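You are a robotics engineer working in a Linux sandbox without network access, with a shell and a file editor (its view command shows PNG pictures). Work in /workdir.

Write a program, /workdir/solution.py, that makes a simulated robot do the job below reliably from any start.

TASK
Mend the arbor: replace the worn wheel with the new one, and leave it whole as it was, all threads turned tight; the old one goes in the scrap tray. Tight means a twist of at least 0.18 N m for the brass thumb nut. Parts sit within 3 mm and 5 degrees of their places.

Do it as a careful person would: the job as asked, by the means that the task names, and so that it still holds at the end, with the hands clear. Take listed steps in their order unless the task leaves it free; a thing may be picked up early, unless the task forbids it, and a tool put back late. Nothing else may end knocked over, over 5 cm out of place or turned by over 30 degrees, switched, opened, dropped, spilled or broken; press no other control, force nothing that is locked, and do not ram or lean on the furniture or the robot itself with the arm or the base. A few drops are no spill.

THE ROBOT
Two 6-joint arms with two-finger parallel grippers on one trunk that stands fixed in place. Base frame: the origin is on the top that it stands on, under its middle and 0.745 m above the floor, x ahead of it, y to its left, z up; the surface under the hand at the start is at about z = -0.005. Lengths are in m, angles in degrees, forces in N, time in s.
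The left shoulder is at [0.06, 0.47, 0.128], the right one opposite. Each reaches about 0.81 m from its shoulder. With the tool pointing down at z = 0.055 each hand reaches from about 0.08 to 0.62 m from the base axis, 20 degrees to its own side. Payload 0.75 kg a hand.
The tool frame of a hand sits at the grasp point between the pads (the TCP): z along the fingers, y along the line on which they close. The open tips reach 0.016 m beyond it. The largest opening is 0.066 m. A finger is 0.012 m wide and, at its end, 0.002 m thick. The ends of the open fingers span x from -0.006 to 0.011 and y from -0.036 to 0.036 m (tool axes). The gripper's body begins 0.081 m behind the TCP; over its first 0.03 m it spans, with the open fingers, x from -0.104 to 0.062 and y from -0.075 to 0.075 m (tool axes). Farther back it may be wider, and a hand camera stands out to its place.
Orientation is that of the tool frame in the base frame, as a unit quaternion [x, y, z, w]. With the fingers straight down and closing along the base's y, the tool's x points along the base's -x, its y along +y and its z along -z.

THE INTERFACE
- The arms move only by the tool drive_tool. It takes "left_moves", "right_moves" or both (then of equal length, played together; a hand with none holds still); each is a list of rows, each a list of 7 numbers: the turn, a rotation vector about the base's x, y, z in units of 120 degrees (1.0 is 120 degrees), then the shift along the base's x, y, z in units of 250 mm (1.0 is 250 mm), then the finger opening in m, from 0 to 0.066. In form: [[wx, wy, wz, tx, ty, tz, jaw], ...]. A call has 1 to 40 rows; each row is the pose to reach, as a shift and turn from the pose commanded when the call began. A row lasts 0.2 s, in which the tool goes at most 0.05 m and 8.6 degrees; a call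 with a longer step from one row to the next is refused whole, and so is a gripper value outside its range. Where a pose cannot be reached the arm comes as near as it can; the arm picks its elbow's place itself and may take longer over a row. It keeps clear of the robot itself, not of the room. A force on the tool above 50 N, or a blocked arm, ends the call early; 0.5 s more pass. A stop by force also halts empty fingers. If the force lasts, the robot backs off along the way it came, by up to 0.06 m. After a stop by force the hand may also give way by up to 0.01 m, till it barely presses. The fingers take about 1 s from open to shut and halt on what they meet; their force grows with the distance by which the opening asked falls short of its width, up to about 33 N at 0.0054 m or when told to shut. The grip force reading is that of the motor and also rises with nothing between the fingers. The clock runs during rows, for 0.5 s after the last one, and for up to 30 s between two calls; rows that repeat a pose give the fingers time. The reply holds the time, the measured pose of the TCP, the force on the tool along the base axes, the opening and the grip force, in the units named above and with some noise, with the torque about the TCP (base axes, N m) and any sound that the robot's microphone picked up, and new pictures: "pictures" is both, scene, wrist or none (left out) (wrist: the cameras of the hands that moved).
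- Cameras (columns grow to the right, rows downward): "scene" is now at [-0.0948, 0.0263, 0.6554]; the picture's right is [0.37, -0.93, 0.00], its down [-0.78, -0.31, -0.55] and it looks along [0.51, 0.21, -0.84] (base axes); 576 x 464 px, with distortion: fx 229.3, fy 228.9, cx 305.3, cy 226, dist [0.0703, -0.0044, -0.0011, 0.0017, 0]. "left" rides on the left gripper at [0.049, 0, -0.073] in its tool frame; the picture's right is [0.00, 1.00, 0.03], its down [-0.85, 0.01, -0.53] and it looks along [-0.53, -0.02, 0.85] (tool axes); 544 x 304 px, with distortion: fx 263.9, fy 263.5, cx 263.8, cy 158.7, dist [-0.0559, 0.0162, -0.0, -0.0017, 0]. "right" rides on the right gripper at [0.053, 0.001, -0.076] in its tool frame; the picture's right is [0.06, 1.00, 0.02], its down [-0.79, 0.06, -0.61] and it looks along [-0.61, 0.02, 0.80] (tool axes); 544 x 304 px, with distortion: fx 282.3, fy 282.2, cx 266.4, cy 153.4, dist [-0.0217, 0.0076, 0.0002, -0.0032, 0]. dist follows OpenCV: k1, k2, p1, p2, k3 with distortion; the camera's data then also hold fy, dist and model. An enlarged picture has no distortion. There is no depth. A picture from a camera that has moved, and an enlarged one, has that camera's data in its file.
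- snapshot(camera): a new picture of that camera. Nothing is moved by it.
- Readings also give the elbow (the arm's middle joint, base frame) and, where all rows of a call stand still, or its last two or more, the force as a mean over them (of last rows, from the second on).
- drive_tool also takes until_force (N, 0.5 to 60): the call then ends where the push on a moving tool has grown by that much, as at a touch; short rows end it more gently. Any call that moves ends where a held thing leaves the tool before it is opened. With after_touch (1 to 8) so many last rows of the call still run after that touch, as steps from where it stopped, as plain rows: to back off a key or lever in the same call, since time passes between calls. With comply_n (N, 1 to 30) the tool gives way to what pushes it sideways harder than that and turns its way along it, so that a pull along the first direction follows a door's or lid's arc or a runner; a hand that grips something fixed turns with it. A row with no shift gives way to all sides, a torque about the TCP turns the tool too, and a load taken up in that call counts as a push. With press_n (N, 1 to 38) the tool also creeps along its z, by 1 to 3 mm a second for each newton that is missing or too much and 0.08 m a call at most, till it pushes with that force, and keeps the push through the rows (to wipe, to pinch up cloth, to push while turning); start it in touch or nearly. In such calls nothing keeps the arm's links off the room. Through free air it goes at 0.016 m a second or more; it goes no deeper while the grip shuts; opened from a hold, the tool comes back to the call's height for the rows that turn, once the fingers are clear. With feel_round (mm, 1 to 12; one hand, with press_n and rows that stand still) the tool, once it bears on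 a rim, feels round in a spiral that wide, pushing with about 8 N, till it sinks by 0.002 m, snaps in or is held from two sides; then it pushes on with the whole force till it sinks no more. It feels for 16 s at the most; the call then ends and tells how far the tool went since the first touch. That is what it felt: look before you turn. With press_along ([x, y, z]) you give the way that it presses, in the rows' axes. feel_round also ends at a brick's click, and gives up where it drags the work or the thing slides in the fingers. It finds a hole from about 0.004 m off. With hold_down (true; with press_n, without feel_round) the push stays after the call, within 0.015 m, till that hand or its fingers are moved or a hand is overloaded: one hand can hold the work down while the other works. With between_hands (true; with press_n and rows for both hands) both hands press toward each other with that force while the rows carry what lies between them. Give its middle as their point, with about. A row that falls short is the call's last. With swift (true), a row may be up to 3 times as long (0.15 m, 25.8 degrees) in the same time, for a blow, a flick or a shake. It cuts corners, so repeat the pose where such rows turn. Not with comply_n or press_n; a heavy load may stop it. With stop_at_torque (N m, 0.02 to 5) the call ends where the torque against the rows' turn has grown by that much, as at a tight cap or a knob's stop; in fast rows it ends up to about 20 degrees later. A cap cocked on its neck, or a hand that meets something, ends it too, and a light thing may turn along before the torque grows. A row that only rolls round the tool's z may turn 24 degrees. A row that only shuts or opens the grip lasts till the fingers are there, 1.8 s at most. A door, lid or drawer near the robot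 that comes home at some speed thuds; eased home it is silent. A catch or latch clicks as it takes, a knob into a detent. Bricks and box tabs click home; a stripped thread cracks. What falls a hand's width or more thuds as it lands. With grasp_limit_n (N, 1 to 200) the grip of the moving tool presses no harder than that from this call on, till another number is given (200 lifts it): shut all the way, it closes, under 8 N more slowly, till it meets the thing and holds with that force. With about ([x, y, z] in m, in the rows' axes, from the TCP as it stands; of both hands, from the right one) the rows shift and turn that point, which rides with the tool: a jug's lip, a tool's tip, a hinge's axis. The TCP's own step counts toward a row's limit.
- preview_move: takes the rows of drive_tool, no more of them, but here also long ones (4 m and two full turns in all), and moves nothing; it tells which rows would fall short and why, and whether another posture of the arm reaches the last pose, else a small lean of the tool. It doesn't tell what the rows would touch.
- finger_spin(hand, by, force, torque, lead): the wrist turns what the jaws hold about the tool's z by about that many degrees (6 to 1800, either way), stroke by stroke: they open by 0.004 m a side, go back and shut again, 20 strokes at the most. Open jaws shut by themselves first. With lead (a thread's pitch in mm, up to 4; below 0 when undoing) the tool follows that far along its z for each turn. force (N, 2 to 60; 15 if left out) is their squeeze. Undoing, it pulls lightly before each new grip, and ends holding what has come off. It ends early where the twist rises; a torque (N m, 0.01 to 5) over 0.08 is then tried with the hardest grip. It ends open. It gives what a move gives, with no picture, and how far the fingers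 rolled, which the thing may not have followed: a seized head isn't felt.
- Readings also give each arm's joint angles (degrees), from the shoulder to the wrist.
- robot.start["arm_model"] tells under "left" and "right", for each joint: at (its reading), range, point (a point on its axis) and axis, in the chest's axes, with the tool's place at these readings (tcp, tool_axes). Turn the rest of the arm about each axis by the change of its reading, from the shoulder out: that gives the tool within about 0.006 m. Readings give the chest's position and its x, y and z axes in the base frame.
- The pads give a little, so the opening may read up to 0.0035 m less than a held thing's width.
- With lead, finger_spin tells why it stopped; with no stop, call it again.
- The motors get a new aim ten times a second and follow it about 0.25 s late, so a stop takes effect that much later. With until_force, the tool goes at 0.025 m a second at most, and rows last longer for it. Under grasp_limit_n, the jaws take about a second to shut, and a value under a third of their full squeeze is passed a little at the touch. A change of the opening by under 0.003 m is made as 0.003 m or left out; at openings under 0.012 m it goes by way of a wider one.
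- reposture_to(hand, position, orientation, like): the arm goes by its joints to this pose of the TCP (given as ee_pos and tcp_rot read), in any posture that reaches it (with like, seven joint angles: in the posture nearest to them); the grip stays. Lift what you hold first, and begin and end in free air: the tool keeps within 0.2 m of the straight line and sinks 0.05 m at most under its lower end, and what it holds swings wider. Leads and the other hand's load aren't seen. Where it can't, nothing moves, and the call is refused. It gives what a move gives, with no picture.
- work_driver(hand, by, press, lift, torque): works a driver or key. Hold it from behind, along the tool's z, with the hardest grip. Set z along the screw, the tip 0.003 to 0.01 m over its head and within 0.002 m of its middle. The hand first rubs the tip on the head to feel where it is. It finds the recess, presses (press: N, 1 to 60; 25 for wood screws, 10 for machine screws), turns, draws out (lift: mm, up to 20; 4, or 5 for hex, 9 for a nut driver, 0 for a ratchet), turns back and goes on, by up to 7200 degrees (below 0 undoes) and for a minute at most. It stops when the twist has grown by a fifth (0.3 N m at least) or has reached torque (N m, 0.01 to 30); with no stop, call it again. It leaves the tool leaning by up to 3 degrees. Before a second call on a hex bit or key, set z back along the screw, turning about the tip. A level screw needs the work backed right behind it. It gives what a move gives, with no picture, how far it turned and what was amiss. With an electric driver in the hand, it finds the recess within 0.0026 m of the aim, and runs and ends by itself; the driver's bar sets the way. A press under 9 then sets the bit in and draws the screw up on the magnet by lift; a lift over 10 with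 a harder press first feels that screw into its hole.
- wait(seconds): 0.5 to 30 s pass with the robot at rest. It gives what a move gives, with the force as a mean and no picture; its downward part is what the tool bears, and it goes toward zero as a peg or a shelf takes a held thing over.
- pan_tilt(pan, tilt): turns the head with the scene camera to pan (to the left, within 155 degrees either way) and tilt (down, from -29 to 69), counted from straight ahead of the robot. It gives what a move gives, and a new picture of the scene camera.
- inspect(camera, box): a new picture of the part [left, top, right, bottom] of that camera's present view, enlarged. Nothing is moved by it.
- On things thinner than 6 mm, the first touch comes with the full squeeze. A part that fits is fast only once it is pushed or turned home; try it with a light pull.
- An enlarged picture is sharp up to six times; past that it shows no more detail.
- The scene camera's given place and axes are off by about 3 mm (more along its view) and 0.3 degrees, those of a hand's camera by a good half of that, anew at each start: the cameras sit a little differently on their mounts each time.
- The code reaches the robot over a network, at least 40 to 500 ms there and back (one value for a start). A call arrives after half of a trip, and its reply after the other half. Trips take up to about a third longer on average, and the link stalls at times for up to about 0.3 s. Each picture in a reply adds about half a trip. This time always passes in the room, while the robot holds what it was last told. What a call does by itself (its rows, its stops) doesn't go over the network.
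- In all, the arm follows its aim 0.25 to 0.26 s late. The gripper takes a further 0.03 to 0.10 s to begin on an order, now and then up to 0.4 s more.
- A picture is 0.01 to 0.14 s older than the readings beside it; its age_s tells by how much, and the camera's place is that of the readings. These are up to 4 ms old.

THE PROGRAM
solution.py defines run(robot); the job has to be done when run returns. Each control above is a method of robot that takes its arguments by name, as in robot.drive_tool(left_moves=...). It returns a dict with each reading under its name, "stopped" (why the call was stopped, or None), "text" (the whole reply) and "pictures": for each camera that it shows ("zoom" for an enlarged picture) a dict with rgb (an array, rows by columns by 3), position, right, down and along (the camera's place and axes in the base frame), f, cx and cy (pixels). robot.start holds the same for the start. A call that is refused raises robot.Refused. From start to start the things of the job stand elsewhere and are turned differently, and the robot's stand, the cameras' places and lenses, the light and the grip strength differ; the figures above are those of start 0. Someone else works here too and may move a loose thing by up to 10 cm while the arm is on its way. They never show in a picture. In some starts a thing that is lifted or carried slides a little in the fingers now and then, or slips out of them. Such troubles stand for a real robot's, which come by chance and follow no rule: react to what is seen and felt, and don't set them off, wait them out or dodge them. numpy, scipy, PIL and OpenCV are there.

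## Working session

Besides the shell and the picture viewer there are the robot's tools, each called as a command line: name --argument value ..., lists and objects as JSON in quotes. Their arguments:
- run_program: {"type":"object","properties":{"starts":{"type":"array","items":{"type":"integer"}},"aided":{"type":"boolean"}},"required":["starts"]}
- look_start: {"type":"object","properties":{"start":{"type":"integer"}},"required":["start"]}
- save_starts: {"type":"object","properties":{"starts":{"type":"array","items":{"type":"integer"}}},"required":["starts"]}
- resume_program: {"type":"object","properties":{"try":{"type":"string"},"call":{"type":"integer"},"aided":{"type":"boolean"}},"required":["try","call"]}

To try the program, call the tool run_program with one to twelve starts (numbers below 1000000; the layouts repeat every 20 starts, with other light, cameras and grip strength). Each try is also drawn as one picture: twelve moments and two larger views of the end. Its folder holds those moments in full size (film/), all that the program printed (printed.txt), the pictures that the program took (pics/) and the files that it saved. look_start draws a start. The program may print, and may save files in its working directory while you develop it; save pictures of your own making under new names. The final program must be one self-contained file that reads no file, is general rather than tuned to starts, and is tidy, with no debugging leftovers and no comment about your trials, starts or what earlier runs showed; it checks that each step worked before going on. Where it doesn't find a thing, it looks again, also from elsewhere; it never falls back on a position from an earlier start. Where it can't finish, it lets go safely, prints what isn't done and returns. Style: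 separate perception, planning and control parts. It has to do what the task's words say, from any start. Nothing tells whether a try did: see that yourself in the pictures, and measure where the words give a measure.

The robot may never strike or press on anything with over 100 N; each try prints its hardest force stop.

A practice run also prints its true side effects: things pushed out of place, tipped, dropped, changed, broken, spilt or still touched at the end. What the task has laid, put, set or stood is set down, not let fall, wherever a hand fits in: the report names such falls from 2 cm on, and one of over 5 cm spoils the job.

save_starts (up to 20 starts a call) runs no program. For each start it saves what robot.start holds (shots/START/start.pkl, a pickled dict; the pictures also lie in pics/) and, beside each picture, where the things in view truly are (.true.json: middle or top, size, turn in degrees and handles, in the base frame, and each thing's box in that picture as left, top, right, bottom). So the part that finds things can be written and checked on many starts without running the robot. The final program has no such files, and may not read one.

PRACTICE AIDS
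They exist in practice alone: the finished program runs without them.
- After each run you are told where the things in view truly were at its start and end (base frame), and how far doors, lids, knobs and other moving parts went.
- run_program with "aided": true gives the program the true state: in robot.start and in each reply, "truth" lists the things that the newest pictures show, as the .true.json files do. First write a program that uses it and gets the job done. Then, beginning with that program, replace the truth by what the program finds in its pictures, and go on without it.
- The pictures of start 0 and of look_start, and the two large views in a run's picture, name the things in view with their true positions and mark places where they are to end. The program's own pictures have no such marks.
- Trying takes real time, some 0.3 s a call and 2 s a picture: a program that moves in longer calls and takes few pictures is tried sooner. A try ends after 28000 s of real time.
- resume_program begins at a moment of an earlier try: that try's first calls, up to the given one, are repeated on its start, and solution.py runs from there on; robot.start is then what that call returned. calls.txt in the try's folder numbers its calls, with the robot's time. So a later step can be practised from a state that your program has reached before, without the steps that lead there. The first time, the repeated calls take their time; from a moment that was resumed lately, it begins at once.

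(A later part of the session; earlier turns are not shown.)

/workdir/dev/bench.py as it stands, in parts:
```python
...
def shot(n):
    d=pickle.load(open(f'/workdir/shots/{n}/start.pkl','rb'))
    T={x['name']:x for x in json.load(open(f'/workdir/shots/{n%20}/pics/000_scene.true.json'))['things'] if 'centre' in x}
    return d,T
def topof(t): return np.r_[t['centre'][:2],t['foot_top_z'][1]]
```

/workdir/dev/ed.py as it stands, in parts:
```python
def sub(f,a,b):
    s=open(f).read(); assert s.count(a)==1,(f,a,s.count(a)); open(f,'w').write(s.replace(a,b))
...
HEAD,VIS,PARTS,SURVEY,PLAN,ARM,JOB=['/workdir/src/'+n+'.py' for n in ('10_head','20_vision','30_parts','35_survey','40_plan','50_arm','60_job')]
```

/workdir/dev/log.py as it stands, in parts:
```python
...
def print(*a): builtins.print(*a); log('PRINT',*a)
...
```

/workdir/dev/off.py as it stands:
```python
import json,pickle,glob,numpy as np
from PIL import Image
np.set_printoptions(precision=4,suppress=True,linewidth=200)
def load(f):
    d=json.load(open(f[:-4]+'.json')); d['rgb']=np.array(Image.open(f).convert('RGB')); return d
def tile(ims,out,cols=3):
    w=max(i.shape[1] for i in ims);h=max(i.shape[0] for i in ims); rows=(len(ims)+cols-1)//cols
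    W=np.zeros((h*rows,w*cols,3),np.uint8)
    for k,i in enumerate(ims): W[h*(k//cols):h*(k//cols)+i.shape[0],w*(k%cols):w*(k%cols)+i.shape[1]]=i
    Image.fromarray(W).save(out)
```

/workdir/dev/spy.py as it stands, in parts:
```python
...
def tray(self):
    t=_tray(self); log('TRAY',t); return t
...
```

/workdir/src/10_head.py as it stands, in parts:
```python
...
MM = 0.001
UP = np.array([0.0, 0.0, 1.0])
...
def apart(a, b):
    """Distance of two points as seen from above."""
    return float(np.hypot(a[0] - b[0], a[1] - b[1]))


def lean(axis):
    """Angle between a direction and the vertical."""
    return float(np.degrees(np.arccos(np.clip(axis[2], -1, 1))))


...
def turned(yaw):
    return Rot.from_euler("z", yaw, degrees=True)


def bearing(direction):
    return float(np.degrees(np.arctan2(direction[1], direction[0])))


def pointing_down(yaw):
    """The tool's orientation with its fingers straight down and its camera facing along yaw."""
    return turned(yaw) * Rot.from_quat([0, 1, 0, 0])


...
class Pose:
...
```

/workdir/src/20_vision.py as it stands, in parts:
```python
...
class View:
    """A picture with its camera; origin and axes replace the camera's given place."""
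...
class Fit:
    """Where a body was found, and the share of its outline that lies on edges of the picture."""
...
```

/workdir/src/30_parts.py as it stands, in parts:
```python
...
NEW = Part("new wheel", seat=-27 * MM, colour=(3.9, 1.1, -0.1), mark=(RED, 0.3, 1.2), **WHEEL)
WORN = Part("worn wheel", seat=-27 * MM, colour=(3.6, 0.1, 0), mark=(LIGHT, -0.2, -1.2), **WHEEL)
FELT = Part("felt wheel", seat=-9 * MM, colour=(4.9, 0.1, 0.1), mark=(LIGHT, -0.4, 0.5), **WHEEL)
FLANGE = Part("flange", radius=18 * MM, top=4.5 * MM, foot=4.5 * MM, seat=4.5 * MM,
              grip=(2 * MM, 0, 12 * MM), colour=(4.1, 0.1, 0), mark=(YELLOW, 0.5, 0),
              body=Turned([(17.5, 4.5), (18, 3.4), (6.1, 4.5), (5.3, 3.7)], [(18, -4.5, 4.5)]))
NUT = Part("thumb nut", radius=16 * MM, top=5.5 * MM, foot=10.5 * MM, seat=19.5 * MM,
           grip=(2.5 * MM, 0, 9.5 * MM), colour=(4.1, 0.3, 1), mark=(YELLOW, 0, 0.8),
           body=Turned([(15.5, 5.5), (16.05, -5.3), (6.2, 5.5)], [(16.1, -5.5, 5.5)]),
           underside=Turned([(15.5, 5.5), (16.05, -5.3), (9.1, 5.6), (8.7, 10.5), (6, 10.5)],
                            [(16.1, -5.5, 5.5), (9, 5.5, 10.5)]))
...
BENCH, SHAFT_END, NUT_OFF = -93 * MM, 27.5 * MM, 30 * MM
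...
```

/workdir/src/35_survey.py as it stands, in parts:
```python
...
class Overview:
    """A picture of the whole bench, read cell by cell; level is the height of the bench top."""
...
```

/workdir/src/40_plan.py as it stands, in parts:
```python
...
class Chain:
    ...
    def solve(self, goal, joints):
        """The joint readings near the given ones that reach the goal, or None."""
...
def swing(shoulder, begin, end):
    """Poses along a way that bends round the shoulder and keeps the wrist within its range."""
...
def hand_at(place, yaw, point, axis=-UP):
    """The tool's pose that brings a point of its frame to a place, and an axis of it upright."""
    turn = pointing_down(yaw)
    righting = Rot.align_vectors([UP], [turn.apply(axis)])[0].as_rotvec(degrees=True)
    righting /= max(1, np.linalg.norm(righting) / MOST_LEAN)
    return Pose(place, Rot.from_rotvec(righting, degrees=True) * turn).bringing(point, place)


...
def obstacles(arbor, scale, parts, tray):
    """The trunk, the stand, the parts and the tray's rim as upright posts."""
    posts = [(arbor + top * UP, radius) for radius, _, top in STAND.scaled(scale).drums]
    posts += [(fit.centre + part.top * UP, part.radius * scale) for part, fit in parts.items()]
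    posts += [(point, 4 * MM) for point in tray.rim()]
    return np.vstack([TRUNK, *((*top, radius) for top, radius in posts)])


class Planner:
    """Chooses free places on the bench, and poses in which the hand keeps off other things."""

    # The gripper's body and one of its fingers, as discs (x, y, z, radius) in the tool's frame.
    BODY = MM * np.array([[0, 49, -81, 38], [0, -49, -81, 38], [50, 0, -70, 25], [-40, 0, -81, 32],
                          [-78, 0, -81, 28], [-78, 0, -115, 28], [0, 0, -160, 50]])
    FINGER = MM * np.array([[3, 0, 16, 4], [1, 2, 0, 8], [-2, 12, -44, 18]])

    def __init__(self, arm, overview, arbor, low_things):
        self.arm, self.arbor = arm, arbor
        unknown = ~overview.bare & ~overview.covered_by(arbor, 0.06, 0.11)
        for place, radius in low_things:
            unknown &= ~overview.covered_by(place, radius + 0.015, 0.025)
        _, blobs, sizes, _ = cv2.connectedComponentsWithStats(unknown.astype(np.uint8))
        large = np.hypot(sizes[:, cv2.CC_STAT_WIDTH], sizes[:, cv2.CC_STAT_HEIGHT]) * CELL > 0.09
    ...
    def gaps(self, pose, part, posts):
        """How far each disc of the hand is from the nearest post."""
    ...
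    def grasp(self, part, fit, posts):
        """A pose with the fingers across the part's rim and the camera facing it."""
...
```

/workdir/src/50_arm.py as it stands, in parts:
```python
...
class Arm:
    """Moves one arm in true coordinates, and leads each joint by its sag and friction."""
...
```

```bash
cd /workdir && cat src/60_job.py
```

```text
# ------------------------------------------------------------------------------------------------
# Control: the job
# ------------------------------------------------------------------------------------------------

class Mender:
    # The views for the calibration: the yaw from straight outward, and the arbor's place.
    VIEWS = ((60, (-0.06, 0, 0.11)), (110, (-0.04, 0, 0.08)), (30, (-0.08, 0, 0.08)),
             (-60, (-0.05, 0, 0.08)), (0, (-0.03, 0, 0.07)))
    SWEEP = 160                     # of the wrist, either way
    FIRM, LIGHT = 40, 20            # N, of the grip
    TIGHT, WRIST_FRICTION = 0.18, 0.09      # N m

    def __init__(self, robot):
        self.arms = [Arm(robot, "left"), Arm(robot, "right")]
        self.head = Head(robot)
        self.arm = self.eye = self.planner = self.first_look = None
        self.arbor = self.scale = self.shaft_end = self.tray = None
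        self.seen = {}                      # how each part lay when it was last seen
        self.held = self.hold = None        # the part in the hand, and how it lies in its frame

    def over_arbor(self, height):
        return self.arbor + height * self.scale * UP

    def seat(self, part):
        """Where a part comes to rest when it is put on the shaft."""
        return self.over_arbor(NUT_OFF if part is NUT else part.seat)

    def on_bench(self, part, place):
        return np.r_[place[:2], self.over_arbor(BENCH + part.foot)[2]]

    def on_shaft(self, place):
        return apart(place, self.arbor) < 0.008 and place[2] > self.over_arbor(-0.04)[2]

    @property
    def outward(self):
        return bearing(self.arbor - self.arm.chain.shoulder)

    @property
    def clear_height(self):
        return self.over_arbor(SHAFT_END)[2] + 0.05

    def posts(self, but):
        others = {part: fit for part, fit in self.seen.items() if part is not but}
        return obstacles(self.arbor, self.scale, others, self.tray)

    def go(self, goal):
        at_arbor = max(apart(pose.place, self.arbor) for pose in (self.arm.pose, goal)) < 0.02
        self.arm.travel(goal, goal.place[2] if at_arbor else self.clear_height)

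    def stand_back(self):
        self.arm.move(self.arm.pose.raised(max(0, self.clear_height - self.arm.pose.place[2])))
        self.arm.withdraw()

    # -- Getting ready

    def survey(self):
        for arm in self.arms:
            if abs(arm.pose.place[1]) < 0.3:
                arm.withdraw()
        self.arbor, self.scale = self.head.find_arbor()
        self.seen[NEW] = Fit(self.head.find_part(NEW, self.scale))
        self.tray = self.head.find_tray()
        low_things = (self.seen[NEW].centre, NEW.radius), (self.tray.place, 0.08)
        self.arm = min(self.arms, key=lambda arm: sum(apart(place, arm.chain.shoulder)
                                                      for place, _ in low_things))
        self.first_look = self.head.overview()
        self.planner = Planner(self.arm, self.first_look, self.arbor, low_things)

    def calibrate(self):
        """Look at the arbor from several sides, to learn the arm's errors and the parts' scale."""
        self.eye, rough, registered = HandEye(self.arm), self.arbor, False
        for yaw, point in self.VIEWS:
            self.arm.travel(hand_at(self.arbor, self.outward + yaw, point), 0)
            registered = registered or self.eye.register()
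            doubt = 0.015 if self.eye.sightings else 0.035
            fit = locate(self.eye.look(self.arbor, 0.09 + 1.5 * doubt), STACK.scaled(self.scale),
                         self.arbor, reach=doubt, depth=doubt / 2, tilt=10)
            if registered and fit.support > 0.7:
                self.eye.add_sighting(fit, self.scale)
                self.arbor, self.scale = self.eye.calibrate(rough, self.scale)
        self.head.shift += self.arbor - rough
        self.head.level = self.over_arbor(BENCH)[2]
        self.seen[NEW].centre += self.arbor - rough
        for part in NUT, FLANGE, FELT, WORN:
            self.seen[part] = Fit(self.over_arbor(part.seat))
        if len(self.eye.sightings) < 3:
            raise Trouble("the hand camera does not show the arbor well")

    # -- Looking

    def look_at(self, part, place, reach):
        return self.eye.look(place, 2.4 * part.radius + 2 * reach + 0.012)

    def see(self, part, expected, reach=0.008, tilt=1.0):
        """Note how the hand camera shows a part that is expected about so."""
        place, hidden_by = expected.centre, NOTHING
        if self.on_shaft(place) and part is not NUT:
            hidden_by = SHAFT.raised(SHAFT_END - (place[2] - self.arbor[2]) / self.scale)
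        fit = recognise(self.look_at(part, place, reach), part, self.scale, expected, hidden_by,
                        reach=reach, depth=0.01, tilt=tilt)
        if fit.support < SEEN or abs(fit.centre[2] - place[2]) > 0.013:
            raise Trouble(f"the {part.name} is not where it should be")
        self.seen[part] = fit
        return fit

    def visit(self, part, expected):
        """See a part from near by, with the hand open; returns the pose in which to grip it."""
        self.arm.jaw = part.opening
        for _ in range(3):
            if self.on_shaft(expected.centre) and lean(expected.axis) < 8:
                pose, doubts = hand_at(expected.centre, self.outward, part.grip), {}
            else:
                pose = self.planner.grasp(part, expected, self.posts(but=part))
                doubts = dict(reach=0.02, tilt=5)
            self.go(pose.bringing(NEAR, expected.centre))
            fit = self.see(part, expected, **doubts)
            if apart(fit.centre, expected.centre) < 6 * MM and fit.axis @ expected.axis > 0.99:
                return gripping(pose, part, fit, self.scale)
            expected = fit
        raise Trouble(f"the {part.name} does not lie still")

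    def hiding_places(self, part):
        """Where a part that has been moved or has fallen may be, the likelier places first."""
        self.stand_back()
        overview = self.head.overview()
        likely = 0.3 + share(self.first_look.bare, disc(part.radius))
        spots = [*overview.best(overview.part_score(part) * likely, 3), self.tray.place,
                 *(fit.centre for fit in self.seen.values() if not self.on_shaft(fit.centre)),
                 *(self.arbor + turned(yaw).apply([0.055, 0, 0]) for yaw in range(0, 360, 60))]
        places = sorted([self.seat(part), *(self.on_bench(part, spot) for spot in spots)],
                        key=partial(apart, self.seen[part].centre))
        with suppress(Trouble):
            places.insert(0, self.head.find_part(part, self.scale, likely))
        return [place + 0.008 * UP for place in places]

    def search(self, part):
        """Look for a part from high up, first widely and then closely."""
        for fit in map(Fit, self.hiding_places(part)):
            with suppress(Trouble):
                self.arm.jaw = WIDE_OPEN
                for reach in 0.04, 0.008:
                    self.go(self.planner.lookout(part, fit, self.posts(but=part)))
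                    view = self.look_at(part, fit.centre, reach)
                    fit = discover(view, part, self.scale, fit.centre, reach)
                return self.visit(part, fit)
        raise Trouble(f"the {part.name} is not to be found")

    def find(self, part):
        """Go to a part, wherever it is; returns the pose in which to grip it."""
        with suppress(Trouble):
            return self.visit(part, self.seen[part])
        return self.search(part)

    def sits(self, part):
        fit, seat = self.seen[part], self.seat(part)
        return (self.on_shaft(fit.centre) and abs(fit.centre[2] - seat[2]) < 3 * MM
                and lean(fit.axis) < 5)

    def measure_shaft(self):
        """The shaft has play in its stand: see where its end is now."""
        end = self.over_arbor(SHAFT_END)
        self.go(hand_at(end, self.outward, (-0.005, 0, 0.028)))
        view = self.eye.look(end, 0.04)
        fit = locate(view, SHAFT_FACE.scaled(self.scale), end, reach=0.006, depth=0, tilt=0.1)
        if fit.support < 0.7:
            raise Trouble("the end of the shaft is not where it should be")
        self.shaft_end = view.at_height(fit.centre, end[2])

    def note_hold(self, fit):
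        pose = self.arm.pose
        axis = pose.turn.inv().apply(fit.axis)
        self.hold = Fit(pose.to_local(fit.centre), axis if lean(-axis) > 2.5 else -UP)

    def held_now(self):
        pose = self.arm.pose
        return Fit(pose.to_world(self.hold.centre), pose.turn.apply(self.hold.axis))

    def still_holds(self):
        return self.arm.width > 1.5 * self.held.radius

    def check_hold(self):
        """Feel that the part is still held, and see whether it has slid."""
        if not self.still_holds():
            raise Trouble(f"the {self.held.name} has slipped out of the fingers")
        with suppress(Trouble):
            self.note_hold(self.see(self.held, self.held_now(), tilt=5))

    # -- Handling

    def grip(self, part, pose, force):
        self.arm.settle(pose, within=MM)
        self.arm.set_jaw(0, grasp_limit_n=force)
        if abs(self.arm.width - 2 * part.radius * self.scale + MM) > 4 * MM:
            self.let_go()
            raise Trouble(f"the fingers have not got the {part.name}")

    def let_go(self):
        self.arm.set_jaw(self.arm.width + 0.014)
        self.held = None

    def lift(self, part):
        grasp = self.find(part)
        fit = self.seen[part]
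        self.arm.settle(grasp.raised(0.024), within=1.5 * MM)
        if apart(self.see(part, fit).centre, fit.centre) > 3 * MM:
            raise Trouble(f"the {part.name} has moved")
        self.grip(part, grasp, self.FIRM)
        self.held = part
        self.note_hold(fit)
        height = 0.02
        if self.on_shaft(fit.centre):
            height = self.over_arbor(SHAFT_END + part.foot)[2] - fit.centre[2] + 0.012
        self.arm.move(self.arm.pose.raised(height), step=0.005)
        self.check_hold()

    def pick(self, part):
        """Get a part square into the hand; one that lies awkwardly is first laid down better."""
        for _ in range(5):
            self.lift(part)
            if lean(-self.hold.axis) < 8:
                return
            self.put_aside(part)
        raise Trouble(f"the {part.name} will not lie the right way up")

    def set_down(self, part, spot):
        pose = self.planner.release(part, self.hold, spot + part.foot * UP, self.posts(but=part))
        self.go(resting(pose, part, self.hold, spot, self.scale).raised(0.04))
        self.check_hold()
        goal = resting(pose, part, self.hold, spot, self.scale)
        self.arm.move(goal.raised(0.025), step=0.006)
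        rests = self.arm.lower(goal.raised(-0.012))
        if not rests or self.arm.pose.place[2] > goal.place[2] + 0.011:
            raise Trouble(f"the {part.name} does not come to rest where it should")
        left = self.held_now()
        left.axis = unit(left.axis * [1, 1, 0]) if lean(left.axis) > 70 else UP
        self.seen[part] = left
        self.let_go()
        self.arm.move(self.arm.pose.raised(0.035), step=0.007)
        self.see(part, left, reach=0.02, tilt=5)

    def put_aside(self, part):
        taken = [fit.centre for other, fit in self.seen.items() if other is not part]
        self.set_down(part, self.planner.parking(part.radius, self.head.overview(), taken))

    def take_off(self, part):
        self.pick(part)
        self.put_aside(part)

    def scrap(self, part):
        self.stand_back()
        self.tray = self.head.find_tray()
        self.pick(part)
        self.set_down(part, self.tray.place + Tray.FLOOR * UP)
        self.stand_back()
        if apart(self.head.find_tray().place, self.seen[part].centre) > 0.045:
            raise Trouble(f"the {part.name} is not in the tray")

    def enter(self, part, entry):
        """Get the held part's bore over the end of the shaft, which it touches in that pose."""
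        self.arm.move(entry.raised(7 * MM), step=4 * MM)
        for _ in range(4):
            self.arm.settle(entry.raised(4 * MM), within=0.6 * MM)
            held_up = self.arm.lower(entry.raised(-5 * MM))
            if not held_up or part is NUT and self.arm.pose.place[2] < entry.place[2] - 3 * MM:
                return
        raise Trouble(f"the {part.name} does not go onto the shaft")

    def mount(self, part):
        def holding_at(place):
            return hand_at(place, self.outward, self.hold.centre, self.hold.axis)

        if self.on_shaft(self.seen[part].centre):
            self.find(part)
            if self.sits(part):
                return
            self.take_off(part)
        self.measure_shaft()
        self.pick(part)
        mouth, seat = self.shaft_end + part.foot * self.scale * UP, self.seat(part)
        self.go(holding_at(mouth).raised(0.018))
        self.check_hold()
        self.enter(part, holding_at(mouth))
        goal = holding_at(seat + 0.5 * (mouth - seat) * [1, 1, 0])
        if self.arm.pose.place[2] > goal.place[2] + 0.015:
            self.arm.move(goal.raised(0.01), step=0.004, free=False)
        self.arm.lower(goal.raised(-0.005))
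        self.check_hold()
        if self.held_now().centre[2] > seat[2] + 4 * MM:
            raise Trouble(f"the {part.name} does not go down the shaft")
        self.let_go()
        self.visit(part, Fit(seat))
        if not self.sits(part):
            raise Trouble(f"the {part.name} does not sit in its place")

    # -- The thumb nut

    def at_nut(self):
        return hand_at(np.r_[self.arbor[:2], self.seen[NUT].centre[2]], self.arm.yaw, NUT.grip)

    def take_hold_of_nut(self, wrist, force):
        self.arm.roll(wrist, step=20)
        self.grip(NUT, self.at_nut(), force)

    def nut_height(self):
        fit = self.see(NUT, Fit(self.seen[NUT].centre), tilt=0.2)
        return (fit.centre[2] - self.arbor[2]) / self.scale

    def undo_nut(self):
        """Turn the nut till it rises no more."""
        self.arm.move(self.at_nut().raised(0.02))
        heights = [self.nut_height()]
        for stroke in range(16):
            self.take_hold_of_nut(-self.SWEEP, self.FIRM)
            self.arm.roll(self.SWEEP, step=16)
            heights.append(self.nut_height())
            self.let_go()
            if stroke and heights[-1] - heights[-3] < 1.2 * MM and heights[-1] > NUT_OFF - 4 * MM:
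                return
        raise Trouble("the thumb nut does not come off its thread")

    def take_off_nut(self):
        self.find(NUT)
        if not self.on_shaft(self.seen[NUT].centre):
            return self.take_off(NUT)
        self.undo_nut()
        self.pick(NUT)
        stack = locate(self.eye.look(self.arbor, 0.11), STACK.scaled(self.scale),
                       self.over_arbor(0.008), reach=0.01, depth=0.012)
        if stack.support > SEEN and stack.centre[2] > self.over_arbor(0.008)[2]:
            self.seen[NUT] = Fit(self.seat(NUT))
            self.arm.lower(self.at_nut())
            self.let_go()
            raise Trouble("the stack still hangs on the thumb nut")
        return self.put_aside(NUT)

    def run_nut_down(self):
        """Turn the nut with a light grip till it bears on the flange, and keep hold of it."""
        self.visit(NUT, self.seen[NUT])
        self.arm.move(self.at_nut().raised(0.02))
        for _ in range(14):
            self.take_hold_of_nut(self.SWEEP, self.LIGHT)
            try:
                self.arm.roll(30 - self.SWEEP, step=8, rise=-3 * MM, stop_at_torque=0.09)
            except Stopped:
                if self.nut_height() < NUT.seat + 3.5 * MM:
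                    return
            self.nut_height()
            self.let_go()
        raise Trouble("the thumb nut does not run down its thread")

    def tighten_nut(self):
        self.run_nut_down()
        self.arm.set_jaw(0, grasp_limit_n=self.FIRM)
        twists = []
        while len(twists) < 40 and max(twists, default=0) < 2.1 * self.TIGHT:
            self.arm.wind(-0.7)
            twists.append(self.arm.twist - self.WRIST_FRICTION)
        self.let_go()
        if np.mean(twists[-2:]) < 1.3 * self.TIGHT:
            raise Trouble("the thumb nut has not come tight")
        print(f"  with a twist of {twists[-1]:.2f} N m")

    # -- When something goes wrong

    def free_hand(self):
        """Put down what the hand still holds, or look for what it has lost; and open the hand."""
        part = self.held
        if part and self.still_holds():
            self.put_aside(part)
        elif self.arm and self.arm.jaw == 0:
            self.let_go()
            if part:
                self.seen[part] = Fit(self.on_bench(part, self.arm.pose.place))
                self.search(part)

    def attempt(self, step, tries=6):
        for tries_left in reversed(range(tries)):
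            try:
                self.free_hand()
                return step()
            except Trouble as trouble:
                if not tries_left:
                    raise
                print(f"  {trouble}; trying again")

    def give_up(self):
        if self.eye:
            with suppress(Trouble):
                self.attempt(self.stand_back)


def run(robot):
    mender = Mender(robot)
    steps = [("find the things", mender.survey), ("calibrate the arm", mender.calibrate),
             ("take off the thumb nut", mender.take_off_nut),
             *((f"take off the {part.name}", partial(mender.take_off, part))
               for part in (FLANGE, FELT)),
             ("put the worn wheel in the scrap tray", partial(mender.scrap, WORN)),
             *((f"fit the {part.name}", partial(mender.mount, part))
               for part in (NEW, FELT, FLANGE, NUT)),
             ("tighten the thumb nut", mender.tighten_nut),
             ("take the hand clear", mender.stand_back)]
    for index, (name, step) in enumerate(steps):
        print(name)
        try:
            mender.attempt(step)
        except Trouble as trouble:
            mender.give_up()
            print(f"Stopped: {trouble}. Not done: {'; '.join(name for name, _ in steps[index:])}.")
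            return
    print("The arbor is mended.")
```

```bash
cd /workdir && cat dev/show.sh dev/spy.py dev/log.py dev/drop.py dev/ed.py; cat /tmp/t.py; ls runs | tail -8; ls runs/027_start123 | head -20
```

```text
#!/bin/sh
# show.sh run "from pattern" lines
n=$(grep -n "$2" runs/$1/log.txt | head -1 | cut -d: -f1)
sed -n "$n,\$p" runs/$1/log.txt | grep -E "SEE|PLAN|DISCOVER|\] DROP|PRINT|STOP" | grep -v -E "PRINT +(DROP|dropped)" | sed -e 's/array//' -e 's/gaps.*//' -e 's/rel\/s//' | cut -c1-165 | head -$3
_run=run
def run(robot):
    global SPY
    SPY=Spy(robot); _run(SPY)
NAMES={'thumb nut':'brass thumb nut','flange':'clamping flange'}
def truths(name): return [(x['centre'],x['tilt'],x['yaw']) for x in SPY.truth or [] if x['name']==NAMES.get(name,name) and 'centre' in x]
_see=Mender.see
def see(self,part,place,**kw):
    try: fit=_see(self,part,place,**kw)
    except Trouble: log('   NOT SEEN',part.name,truths(part.name)); raise
    log('   SEE',part.name,'rel/s',mm((fit.centre-self.arbor)/self.scale),'local',mm(self.arm.pose.to_local(fit.centre)),np.round(np.degrees(self.arm.pose.turn.inv().apply(fit.axis)[:2]),1),'sup %.2f'%fit.support,*truths(part.name),'lean %.0f'%lean(fit.axis)); return fit
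Mender.see=see
_cal=Mender.calibrate
def cal(self):
    log('ROUGH',mm(self.arbor),self.scale,{k.name:mm(v.centre) for k,v in self.seen.items()})
    _cal(self); log('CAL',self.scale,mm(self.arbor),self.arm.chain.offsets,mm(self.arm.chain.shift))
Mender.calibrate=cal
_tray=Overview.tray
def tray(self):
    t=_tray(self); log('TRAY',t); return t
Overview.tray=tray
_choose=Planner.choose
def choose(self,poses,part,posts,*a):
    p=_choose(self,poses,part,posts,*a); log('   PLAN',mm(p.place),'yaw %.0f'%bearing(np.cross(UP,p.turn.apply([0,-1,0]))),'pitch %.0f'%np.degrees(np.arcsin(-p.turn.apply([1,0,0])[2])),'gaps',np.round(1000*self.gaps(p,part,posts))); return p
Planner.choose=choose
_discover=discover; _loglocate=locate
def discover(view,part,scale,place,reach):
    global locate
    k=len(_VIEWS); _VIEWS.append(0); locate=_locate; fit=None
    try: fit=_discover(view,part,scale,place,reach); return fit
    finally:
        locate=_loglocate; log('   DISCOVER',k,part.name,mm(place),fit and (mm(fit.centre),round(lean(fit.axis)),round(fit.support,2)),truths(part.name))
        im=view.rgb.copy()
        if fit:
            for p in outline(view,part.body.scaled(scale),fit.centre,fit.axis*np.sign(fit.axis@(view.origin-fit.centre)))[1]: im[int(round(p[1])),int(round(p[0]))]=(0,255,0)
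        cv2.imwrite('dis%03d.jpg'%k,im[...,::-1])
        pickle.dump(dict(png=cv2.imencode('.png',view.rgb)[1],clear=cv2.imencode('.png',view.clear)[1],origin=view.origin,axes=view.axes,lens=view.lens,dist=view.dist,body={},part=part.name,scale=scale,centre=place,reach=reach),open('dis%03d.pkl'%k,'wb'))
# ---- dev logging
import builtins, pickle
np.set_printoptions(precision=4,suppress=True,linewidth=200)
_LOG=open('log.txt','w'); _VIEWS=[]; _N=[0]
def log(*a): builtins.print('[%d]'%_N[0],*a,file=_LOG,flush=True)
def print(*a): builtins.print(*a); log('PRINT',*a)
def mm(v): return np.round(np.array(v)*1000,1)
class Spy:
    def __init__(s,r): s.r=r; s.start=r.start; s.Refused=r.Refused; s.truth=r.start.get('truth')
    def __getattr__(s,n):
        def call(**kw):
            o=getattr(s.r,n)(**kw); _N[0]+=1
            if o.get('truth'): s.truth=o['truth']
            extra=[l for l in o['text'].split('\n') if not l.startswith(('left_','right_','chest','head pan','clock','left joints','right joints')) and 'has an f' not in l]
            if 'left_ee_pos' in o:
                log(' ',n.replace('drive_tool','d'),*[(len(v) if k.endswith('moves') else '%s=%s'%(k,v)) for k,v in kw.items()],'t',o['clock'],mm(o['left_ee_pos']),'F',o['left_contact_force'],'M',o['left_torque'],'w',o['left_width'],o['left_grasp_force'],'J6',o['left_joint angles'][-1],'STOP '+str(o['stopped'])[:90] if o['stopped'] else '',*[e[:150] for e in extra if not e.startswith('stopped')])
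            return o
        return call
_locate=locate
def locate(view,body,centre,axis=UP,**kw):
    fit=_locate(view,body,centre,axis,**kw)
    k=len(_VIEWS); _VIEWS.append(0)
    log('fit',k,'at',mm(fit.centre),'off',mm(fit.centre-centre),'tilt',np.round(np.degrees(fit.axis[:2]),2),'sup %.2f'%fit.support)
    im=view.rgb.copy()
    for p in outline(view,body,fit.centre,fit.axis)[1][::2]: im[int(round(p[1])),int(round(p[0]))]=(0,255,0)
    cv2.imwrite('fit%03d.jpg'%k,im[...,::-1],[cv2.IMWRITE_JPEG_QUALITY,93])
    pickle.dump(dict(png=cv2.imencode('.png',view.rgb)[1],clear=cv2.imencode('.png',view.clear)[1],origin=view.origin,axes=view.axes,lens=view.lens,dist=view.dist,body=body.__dict__,centre=centre,axis=axis,kw=kw,fit=fit.__dict__,call=_N[0]),open('fit%03d.pkl'%k,'wb'))
    return fit
_follow=Arm.follow
def follow(self,poses,free=True):
    ok=_follow(self,poses,free); log('     goal',mm(poses[-1].place),'err',mm(self.pose.place-poses[-1].place),np.round((self.pose.turn*poses[-1].turn.inv()).as_rotvec(degrees=True),1)); return ok
Arm.follow=follow
# dev: let go of parts in mid carry
P_DROP=0.1; MAXD={'thumb nut':4,'flange':1,'felt wheel':1,'worn wheel':1,'new wheel':1}
_COUNT={}; _M=[None]; _RNG=np.random.default_rng(); _IN=[False]
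_init=Mender.__init__
def init(self,robot): _init(self,robot); _M[0]=self
Mender.__init__=init
_travel=Arm.travel
def travel(self,*a):
    _IN[0]=True
    try: return _travel(self,*a)
    finally: _IN[0]=False
Arm.travel=travel
_follow2=Arm.follow
def follow2(self,poses,free=True):
    m=_M[0]
    if m.held and _IN[0] and len(poses)>3 and lean(-m.hold.axis)<8 and _COUNT.get(m.held.name,0)<MAXD[m.held.name] and _RNG.random()<P_DROP*(9 if m.held is NUT and poses[-1].place[2]>poses[0].place[2]+0.05 else 1.5):
        _COUNT[m.held.name]=_COUNT.get(m.held.name,0)+1
        n=_RNG.integers(1,len(poses)-1); w=self.width+0.005; real=SPY.r
        class Once:
            def drive_tool(s,left_moves):
                SPY.r=real
                for r in left_moves[n:]: r[6]=min(w,0.066)
                return real.drive_tool(left_moves=left_moves[:n+3])
        SPY.r=Once(); log('DROP',m.held.name,mm(poses[n].place)); print('   DROP',m.held.name)
        _follow2(self,poses[:n+3],free); self.set_jaw(0); raise Stopped('dropped')
    return _follow2(self,poses,free)
Arm.follow=follow2
Mender.attempt.__defaults__=(10,)

def sub(f,a,b):
    s=open(f).read(); assert s.count(a)==1,(f,a,s.count(a)); open(f,'w').write(s.replace(a,b))
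def between(f,a,b,new):
    s=open(f).read(); i=s.index(a); j=s.index(b,i) if b else len(s); open(f,'w').write(s[:i]+new+s[j:])
HEAD,VIS,PARTS,SURVEY,PLAN,ARM,JOB=['/workdir/src/'+n+'.py' for n in ('10_head','20_vision','30_parts','35_survey','40_plan','50_arm','60_job')]
exec(open('/workdir/dev/bench.py').read())
np.set_printoptions(precision=0,suppress=True,linewidth=220)
class R: pass
for n in range(60):
    d,T=shot(n); r=R(); r.start=d; arm=Arm(r,'left')
    arbor=topof(T['felt wheel']); new=np.array(T['new wheel']['centre']); level=T['new wheel']['foot_top_z'][0]
    ov=Overview(View(d['pictures']['scene']),level); tray=ov.tray(); s=(level-arbor[2])/BENCH
    P=Planner(arm,ov,arbor,((new,NEW.radius),(tray.place,0.08)))
    over=Pose(arbor+0.078*UP,pointing_down(bearing(arbor-arm.chain.shoulder)))
    for st in swing(arm.chain.shoulder,arm.pose,over): arm.joints=arm.chain.solve(st,arm.joints)
    seen={p:Fit(arbor+p.seat*s*UP) for p in (NUT,FLANGE,FELT,WORN)}; seen[NEW]=Fit(new)
    out=[]; t0=time.time(); tr=[]
    def show(p,part,posts):
        tr.append(min(P.gaps(q,part,TRUNK).min() for q in swing(arm.chain.shoulder,over,p)))
        out.append('%4.0f/%3.0f/%2.0f'%((bearing(p.turn.apply([-1,0,0]))-bearing(p.place-arm.chain.shoulder)+180)%360-180,np.degrees(np.arcsin(-p.turn.apply([1,0,0])[2])),1000*P.gaps(p,part,posts).min()))
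    spots=[]
    for part in NUT,FLANGE,FELT,WORN:
        seen.pop(part); posts=obstacles(arbor,s,seen,tray)
        spot=P.parking(part.radius,ov,[f.centre for f in seen.values()]) if part is not WORN else tray.place
        spots.append(spot[:2]*1000)
        show(P.release(part,Fit(np.array(part.grip),-UP),spot+part.foot*UP,posts),part,posts); seen[part]=Fit(spot+part.foot*UP)
    for part in NEW,FELT,FLANGE,NUT:
        f=seen.pop(part); posts=obstacles(arbor,s,seen,tray); show(P.grasp(part,f,posts),part,posts); seen[part]=Fit(arbor+part.seat*s*UP)
    if n%20 in (0,14) or max(s[1] for s in spots[:3])>320 or any('/ -0/' not in o and '/  0/' not in o for o in out) or min(tr)<0.005: print(n,*out[:5],'trunk %.0f %.0f'%(1000*min(tr),1000*P.gaps(over,NUT,TRUNK).min()),*spots[:3],'%.1f'%(time.time()-t0))
026_start120
026_start121
027_start122
027_start123
027_start124
027_start130
027_start134
027_start140
calls.txt
dis034.jpg
dis034.pkl
dis035.jpg
dis035.pkl
dis036.jpg
dis036.pkl
dis037.jpg
dis037.pkl
dis038.jpg
dis038.pkl
dis039.jpg
dis039.pkl
dis040.jpg
dis040.pkl
dis041.jpg
dis041.pkl
dis042.jpg
dis042.pkl
dis046.jpg
```

```bash
cd /workdir && cat dev/bench.py; nproc; cat > /tmp/cov.py <<'E'
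exec(open('/workdir/dev/bench.py').read())
import sys
from multiprocessing import Pool
np.set_printoptions(precision=0,suppress=True,linewidth=220)
class R: pass
def one(n):
    d,T=shot(n); r=R(); r.start=d; arm=Arm(r,'left')
    arbor=topof(T['felt wheel']); new=np.array(T['new wheel']['centre']); level=T['new wheel']['foot_top_z'][0]
    ov=Overview(View(d['pictures']['scene']),level); tray=ov.tray(); s=(level-arbor[2])/BENCH
    P=Planner(arm,ov,arbor,((new,NEW.radius),(tray.place,0.08)))
    over=Pose(arbor+0.078*UP,pointing_down(bearing(arbor-arm.chain.shoulder)))
    for st in swing(arm.chain.shoulder,arm.pose,over): arm.joints=arm.chain.solve(st,arm.joints)
    out=bearing(arbor-arm.chain.shoulder); res=[]
    for part,rs,stack in (NUT,(0.04,0.048,0.06),(FLANGE,FELT,WORN)),(NEW,(0.055,0.07),()):
        seen={p:Fit(arbor+p.seat*s*UP) for p in stack}
        posts=obstacles(arbor,s,seen,tray)
        for rr in rs:
            row=''
            for a in range(0,360,45):
                p=arbor+turned(out+a).apply([rr,0,0]); p[2]=level+0.006+0.008
                try: g=P.grasp(part,Fit(p),posts); row+='%d'%min(9,round(lean(-g.turn.apply(UP))/10))
                except Trouble: row+='X'
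            res.append(row)
    return n,'%.2f'%apart(arbor,arm.chain.shoulder),*res
with Pool(4) as p:
    for o in p.imap(one,range(20)): print(*o,flush=True)
E
time python3 /tmp/cov.py
```

```text
import sys,pickle,glob,time
sys.path.insert(0,'/workdir/dev')
from off import *
import os
exec(''.join(open(f).read() for f in sorted(glob.glob('/workdir/src/*.py'))))
def loadfit(f):
    d=pickle.load(open(f,'rb')); K=d['lens']
    v=View(dict(rgb=cv2.imdecode(d['png'],1),f=K[0,0],fy=K[1,1],cx=K[0,2]+.5,cy=K[1,2]+.5,dist=d['dist']),d['origin'],d['axes'])
    if d.get('clear') is not None: v.clear=cv2.imdecode(d['clear'],0)
    b=d['body']
    if 'rings' in b: body=Turned(b['rings'],b['drums'],1)
    elif 'opening' in b: body=Fingers(b['opening'])
    else: body=None
    return v,body,d
def draw(v,body,fit,col=(0,255,0),im=None,k=1):
    if im is None: im=cv2.resize(v.rgb,None,fx=k,fy=k,interpolation=cv2.INTER_CUBIC)
    for p in outline(v,body,fit.centre,fit.axis)[1]:
        p=(p+.5)*k-.5; im[int(round(p[1])),int(round(p[0]))]=col
    return im
def shot(n):
    d=pickle.load(open(f'/workdir/shots/{n}/start.pkl','rb'))
    T={x['name']:x for x in json.load(open(f'/workdir/shots/{n%20}/pics/000_scene.true.json'))['things'] if 'centre' in x}
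    return d,T
def topof(t): return np.r_[t['centre'][:2],t['foot_top_z'][1]]
2
0 0.38 XXXXXXXX XXXXXXXX X44XX4XX 222224XX 000000X4
1 0.37 XXXXXXXX XXXXXXXX X4XXX4X4 02222202 00000000
2 0.48 XXXXXXXX XXXXXXXX XX44X44X X0222020 00000000
3 0.45 XXXXXXXX XXXXXXXX X2222222 00000200 00000000
4 0.39 XXXXXXXX XXXXXXXX XX4XX44X 22022202 00000000
5 0.40 XXXXXXXX XXXXXXXX XX44X44X 22222222 00000000
6 0.38 XXXXXXXX XXXXXXXX XX44X4X4 22222222 00000000
7 0.44 XXXXXXXX XXXXXXXX X2222222 00000200 00000000
8 0.38 XXXXXXXX XXXXXXXX X44XX4X4 20222222 00000000
9 0.39 XXXXXXXX XXXXXXXX XXXXX4XX 22222222 00000000
10 0.39 XXXXXXXX XXXXXXXX X444X4XX 00220002 000000X2
11 0.51 XXXXXXXX XXXXXXXX XX44X44X X2222222 X2000002
12 0.42 XXXXXXXX XXXXXXXX X2222222 00000000 00000000
13 0.41 XXXXXXXX XXXXXXXX 22222222 00020000 00000000
14 0.37 XXXXXXXX XXXXXXXX 222XX2X2 00000000 00000000
15 0.42 XXXXXXXX XXXXXXXX X444X44X 00000200 00000000
16 0.39 XXXXXXXX XXXXXXXX XX44X44X 22222222 00000000
17 0.42 XXXXXXXX XXXXXXXX X2222222 02020202 00000000
18 0.45 XXXXXXXX XXXXXXXX XX44X44X 00020000 00000000
19 0.44 XXXXXXXX XXXXXXXX XX44X44X 02220202 00000000
real	0m21.149s
user	0m39.675s
sys	0m0.282s
```

```bash
cd /workdir && python3 - <<'E'
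exec(open('dev/ed.py').read())
sub(PLAN,"FINGER = MM * np.array([[3, 0, 16, 4],","FINGER = MM * np.array([[3, 0, 10, 4],")
E
sed -i 's/p\[2\]=level+0.006+0.008/p[2]=level+(0.006 if rr<0.045 else 0)+(0.0055 if part is NUT else 0.009)/; s/(0.04,0.048,0.06)/(0.036,0.042,0.052,0.06,0.075)/; s/Pool(4)/Pool(2)/' /tmp/cov.py; time python3 /tmp/cov.py; python3 -c "
import json
for t in json.load(open('/workdir/shots/0/pics/000_scene.true.json'))['things']: print({k:v for k,v in t.items() if k!='box'})"
```

```text
0 0.38 XXXXXXXX XXXXXXXX XXXXXXXX X44XX4XX 222224XX 222222XX 000000XX
1 0.37 XXXXXXXX X4XX4444 X4XXX4X4 X4XXX444 22222222 22222222 00000000
2 0.48 XXXXXXXX XXX4444X XX4XX44X XX44X44X X2222222 X2222222 00000000
3 0.45 X4444444 X4444444 XX44X44X XX44X444 X2222222 00000200 00000000
4 0.39 XXXXXXXX XXXXXXXX XXXXX4XX X44XX444 22222222 22222222 00000000
5 0.40 XXXXXXXX XXXXXXXX XXXXXXXX XXX4X44X 22222222 22222222 00000000
6 0.38 XXXXXXXX XXXXXXXX XXXXXXXX X444X4X4 22222222 22222222 00000000
7 0.44 XXXXXXXX X4444444 XX4XX44X X44X4444 22222222 00000202 00000000
8 0.38 XXXXXXXX XXX4XXXX XX4XXXXX X44XX4X4 22222222 22222222 00000000
9 0.39 XXXXXXXX XXXXXXXX XXX4X4XX X4XXX4X4 22222222 22222222 00000000
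10 0.39 XXXXXXXX X44444XX X4XXX4XX X4X444XX 222222X2 22222202 000000X2
11 0.51 XXXXXXXX XXXX4X4X XXX4X4XX XX44X44X XX22222X X2222222 X2000002
12 0.42 X444X444 X4444444 XX44X44X X4444444 22222222 02020222 00000000
13 0.41 XXXXXXXX X4444444 X44XX4X4 X4444444 22222222 00020202 00000000
14 0.37 XXXXXXXX X44444XX X44XX4X4 X44XX4XX 222X2222 22002000 00000000
15 0.42 XXXXXXXX X4444444 XX4XX44X X444X444 22222222 22222222 00000000
16 0.39 XXXXXXXX XXXXXXXX XXXXXXXX X444X444 22222222 22222222 00000000
17 0.42 XXXXXXXX X4444444 XX44X44X X444X444 22222222 22222222 00000000
18 0.45 XXXXXXXX X4444444 XX44XX4X XX44X44X X2222222 22222222 00000000
19 0.44 XXXXXXXX X4444444 XXX4X44X XX44X44X X2222222 22222222 00000000
{'name': 'new wheel', 'centre': [0.067, 0.313, 0.005], 'size': [0.06, 0.06, 0.019], 'yaw': 158.0, 'tilt': 0, 'foot_top_z': [-0.005, 0.015]}
{'name': 'felt wheel', 'centre': [0.136, 0.094, 0.086], 'size': [0.06, 0.06, 0.019], 'yaw': -77.0, 'tilt': 0, 'foot_top_z': [0.076, 0.095]}
{'name': 'clamping flange', 'centre': [0.136, 0.094, 0.1], 'size': [0.039, 0.039, 0.01], 'yaw': -77.0, 'tilt': 0, 'foot_top_z': [0.095, 0.105]}
{'name': 'brass thumb nut', 'centre': [0.136, 0.094, 0.114], 'size': [0.035, 0.035, 0.017], 'yaw': -77.0, 'tilt': 0, 'foot_top_z': [0.106, 0.123]}
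{'name': 'worn wheel', 'centre': [0.136, 0.094, 0.066], 'size': [0.06, 0.06, 0.019], 'yaw': -77.0, 'tilt': 0, 'foot_top_z': [0.057, 0.076]}
{'name': 'scrap tray', 'top': [0.184, 0.226, -0.001], 'size': [0.097, 0.097], 'yaw': 88.0}
{'name': 'arbor leaflet', 'centre': [0.402, 0.28, 0.127], 'size': [0.418, 0.192, 0.264], 'yaw': -77.0, 'tilt': 0, 'foot_top_z': [-0.005, 0.259]}
{'name': 'gear shifter', 'centre': [0.289, -0.437, 0.002], 'size': [0.09, 0.033, 0.014], 'yaw': -77.0, 'tilt': 0, 'foot_top_z': [-0.005, 0.01]}
{'name': 'brass bell', 'centre': [0.401, -0.42, 0.015], 'size': [0.037, 0.057, 0.04], 'yaw': -56.0, 'tilt': 0, 'foot_top_z': [-0.005, 0.035]}
{'name': 'blue bar end', 'centre': [0.195, -0.406, 0.007], 'size': [0.14, 0.034, 0.025], 'yaw': -50.0, 'tilt': 1, 'foot_top_z': [-0.006, 0.02]}
{'name': 'lock ring', 'centre': [0.322, -0.341, 0.0], 'size': [0.033, 0.033, 0.01], 'yaw': -80.0, 'tilt': 0, 'foot_top_z': [-0.005, 0.006]}
{'name': 'brake lever', 'centre': [0.385, -0.27, 0.049], 'size': [0.09, 0.032, 0.107], 'yaw': -110.0, 'tilt': 0, 'foot_top_z': [-0.005, 0.103]}
{'name': 'scrap tray', 'centre': [0.184, 0.226, 0.009], 'size': [0.102, 0.102, 0.028], 'yaw': -92.0, 'tilt': 0, 'foot_top_z': [-0.005, 0.023]}
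{'name': 'lock ring', 'centre': [0.25, -0.243, 0.0], 'size': [0.033, 0.033, 0.01], 'yaw': -68.0, 'tilt': 0, 'foot_top_z': [-0.005, 0.006]}
{'name': 'handlebar leaflet', 'centre': [0.54, -0.244, 0.127], 'size': [0.418, 0.192, 0.264], 'yaw': -77.0, 'tilt': 0, 'foot_top_z': [-0.005, 0.259]}
real	0m29.884s
user	0m56.519s
sys	0m0.256s
```

View /workdir/start0/pics/000_scene.png

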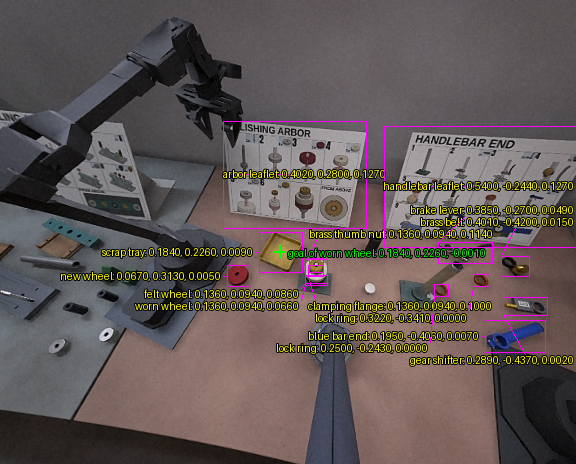

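```bash
cd /workdir && cat > /tmp/cov2.py <<'E'
exec(open('/workdir/dev/bench.py').read())
import sys
from multiprocessing import Pool
np.set_printoptions(precision=0,suppress=True,linewidth=220)
class R: pass
def one(n):
    d,T=shot(n); r=R(); r.start=d; arm=Arm(r,'left')
    arbor=topof(T['felt wheel']); new=np.array(T['new wheel']['centre']); level=T['new wheel']['foot_top_z'][0]
    ov=Overview(View(d['pictures']['scene']),level); tray=ov.tray(); s=(level-arbor[2])/BENCH
    P=Planner(arm,ov,arbor,((new,NEW.radius),(tray.place,0.08)))
    out=bearing(arbor-arm.chain.shoulder); res=[]
    for stack in (FLANGE,FELT,WORN),():
      seen={p:Fit(arbor+p.seat*s*UP) for p in stack}
      posts=obstacles(arbor,s,seen,tray)[1:4+len(stack)]
      for rr in 0.04,0.052,0.06,0.07:
        p=arbor+[rr,0,0]; p[2]=level+(0.006 if rr<0.045 else 0)+0.0055
        row=[]
        for slope in -1.2,-1,-0.8,-0.55,-0.35,0,0.35,0.55,0.8,1,1.2:
            g=[(P.gaps(hand_at(p,yaw,NUT.grip,(slope,0,-1)),NUT,posts),yaw) for yaw in range(0,181,5)]
            b=max(g,key=lambda x:x[0].min()); row.append('%3.0f@%3d#%d'%(b[0].min()*1000,b[1],b[0].argmin()))
        print(n,'%.2f'%s,len(stack),rr,*row)
MOST_LEAN=60
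one(0); one(3)
E
python3 /tmp/cov2.py
```

```text
0 1.08 3 0.04   1@160#7   2@165#10   1@165#4  -7@135#3  -9@135#3 -14@ 40#2 -11@ 55#2  -7@ 35#2  -3@  0#2   2@  0#7   2@  0#7
0 1.08 3 0.052   0@180#7   0@180#7  -0@180#4  -4@155#3  -6@135#3 -13@140#0 -10@ 60#0  -4@ 65#2  -0@  0#7  -0@  0#7  -0@  0#7
0 1.08 3 0.06   8@180#7   8@180#7   6@180#4   1@165#4  -5@135#3 -12@ 45#2  -3@ 55#2   2@ 10#2   7@  0#7   7@  0#7   7@  0#7
0 1.08 3 0.07  17@180#7  17@180#7  10@165#4   1@145#7  -1@140#4  -6@ 45#2   1@ 35#7  12@ 10#2  16@  0#7  16@  0#7  16@  0#7
0 1.08 0 0.04   1@140#7   2@140#7   2@140#7  -3@130#4   1@  5#2  -3@ 40#0  -0@ 45#2   3@ 15#7   2@  0#7   2@  0#7   2@  0#7
0 1.08 0 0.052   0@180#7   0@180#7   0@180#7  -4@140#7  -3@125#7  -1@ 35#7  -0@  0#7  -0@  0#7  -0@  0#7  -0@  0#7  -0@  0#7
0 1.08 0 0.06   8@180#7   8@180#7   8@180#7   1@165#7  -3@125#7  -1@140#7   7@  0#7   7@  0#7   7@  0#7   7@  0#7   7@  0#7
0 1.08 0 0.07  17@180#7  17@180#7  17@180#7  10@170#4   4@150#7   3@ 25#2  16@  0#7  16@  0#7  16@  0#7  16@  0#7  16@  0#7
3 0.92 3 0.04   2@150#7   2@160#7   3@150#7   1@145#3  -4@140#3  -4@ 35#9  -1@ 40#2  -3@ 15#2   2@  0#2   3@ 15#7   3@ 30#7
3 0.92 3 0.052   8@180#7   8@180#7   8@180#7  -1@160#4  -2@140#7  -3@ 45#2  -2@ 50#7  -1@ 15#2   7@  0#7   7@  0#7   7@  0#7
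3 0.92 3 0.06  15@180#7  15@180#7  14@180#4   4@155#7  -0@145#7  -2@145#3   1@ 20#2   6@ 15#2  15@  0#7  15@  0#7  15@  0#7
3 0.92 3 0.07  24@180#7  23@180#4  19@170#4  13@160#4   7@145#8   1@140#0   6@ 40#7  16@ 15#2  24@  0#7  24@  0#7  24@  0#7
3 0.92 0 0.04   2@150#7   2@140#7   3@145#7   3@140#7   2@  5#2  -2@ 40#0   1@ 50#7   4@ 35#7   3@ 35#7   3@ 45#7   3@ 30#7
3 0.92 0 0.052   8@180#7   8@180#7   8@180#7  -1@160#4  -2@110#7  -1@ 35#7   4@  5#2   7@  0#7   7@  0#7   7@  0#7   7@  0#7
3 0.92 0 0.06  15@180#7  15@180#7  15@180#7   4@155#7  -0@145#7   1@ 30#2  12@  5#2  15@  0#7  15@  0#7  15@  0#7  15@  0#7
3 0.92 0 0.07  24@180#7  24@180#7  25@180#7  13@160#4   7@145#8   8@ 35#7  22@  0#2  24@  0#7  24@  0#7  24@  0#7  24@  0#7
```

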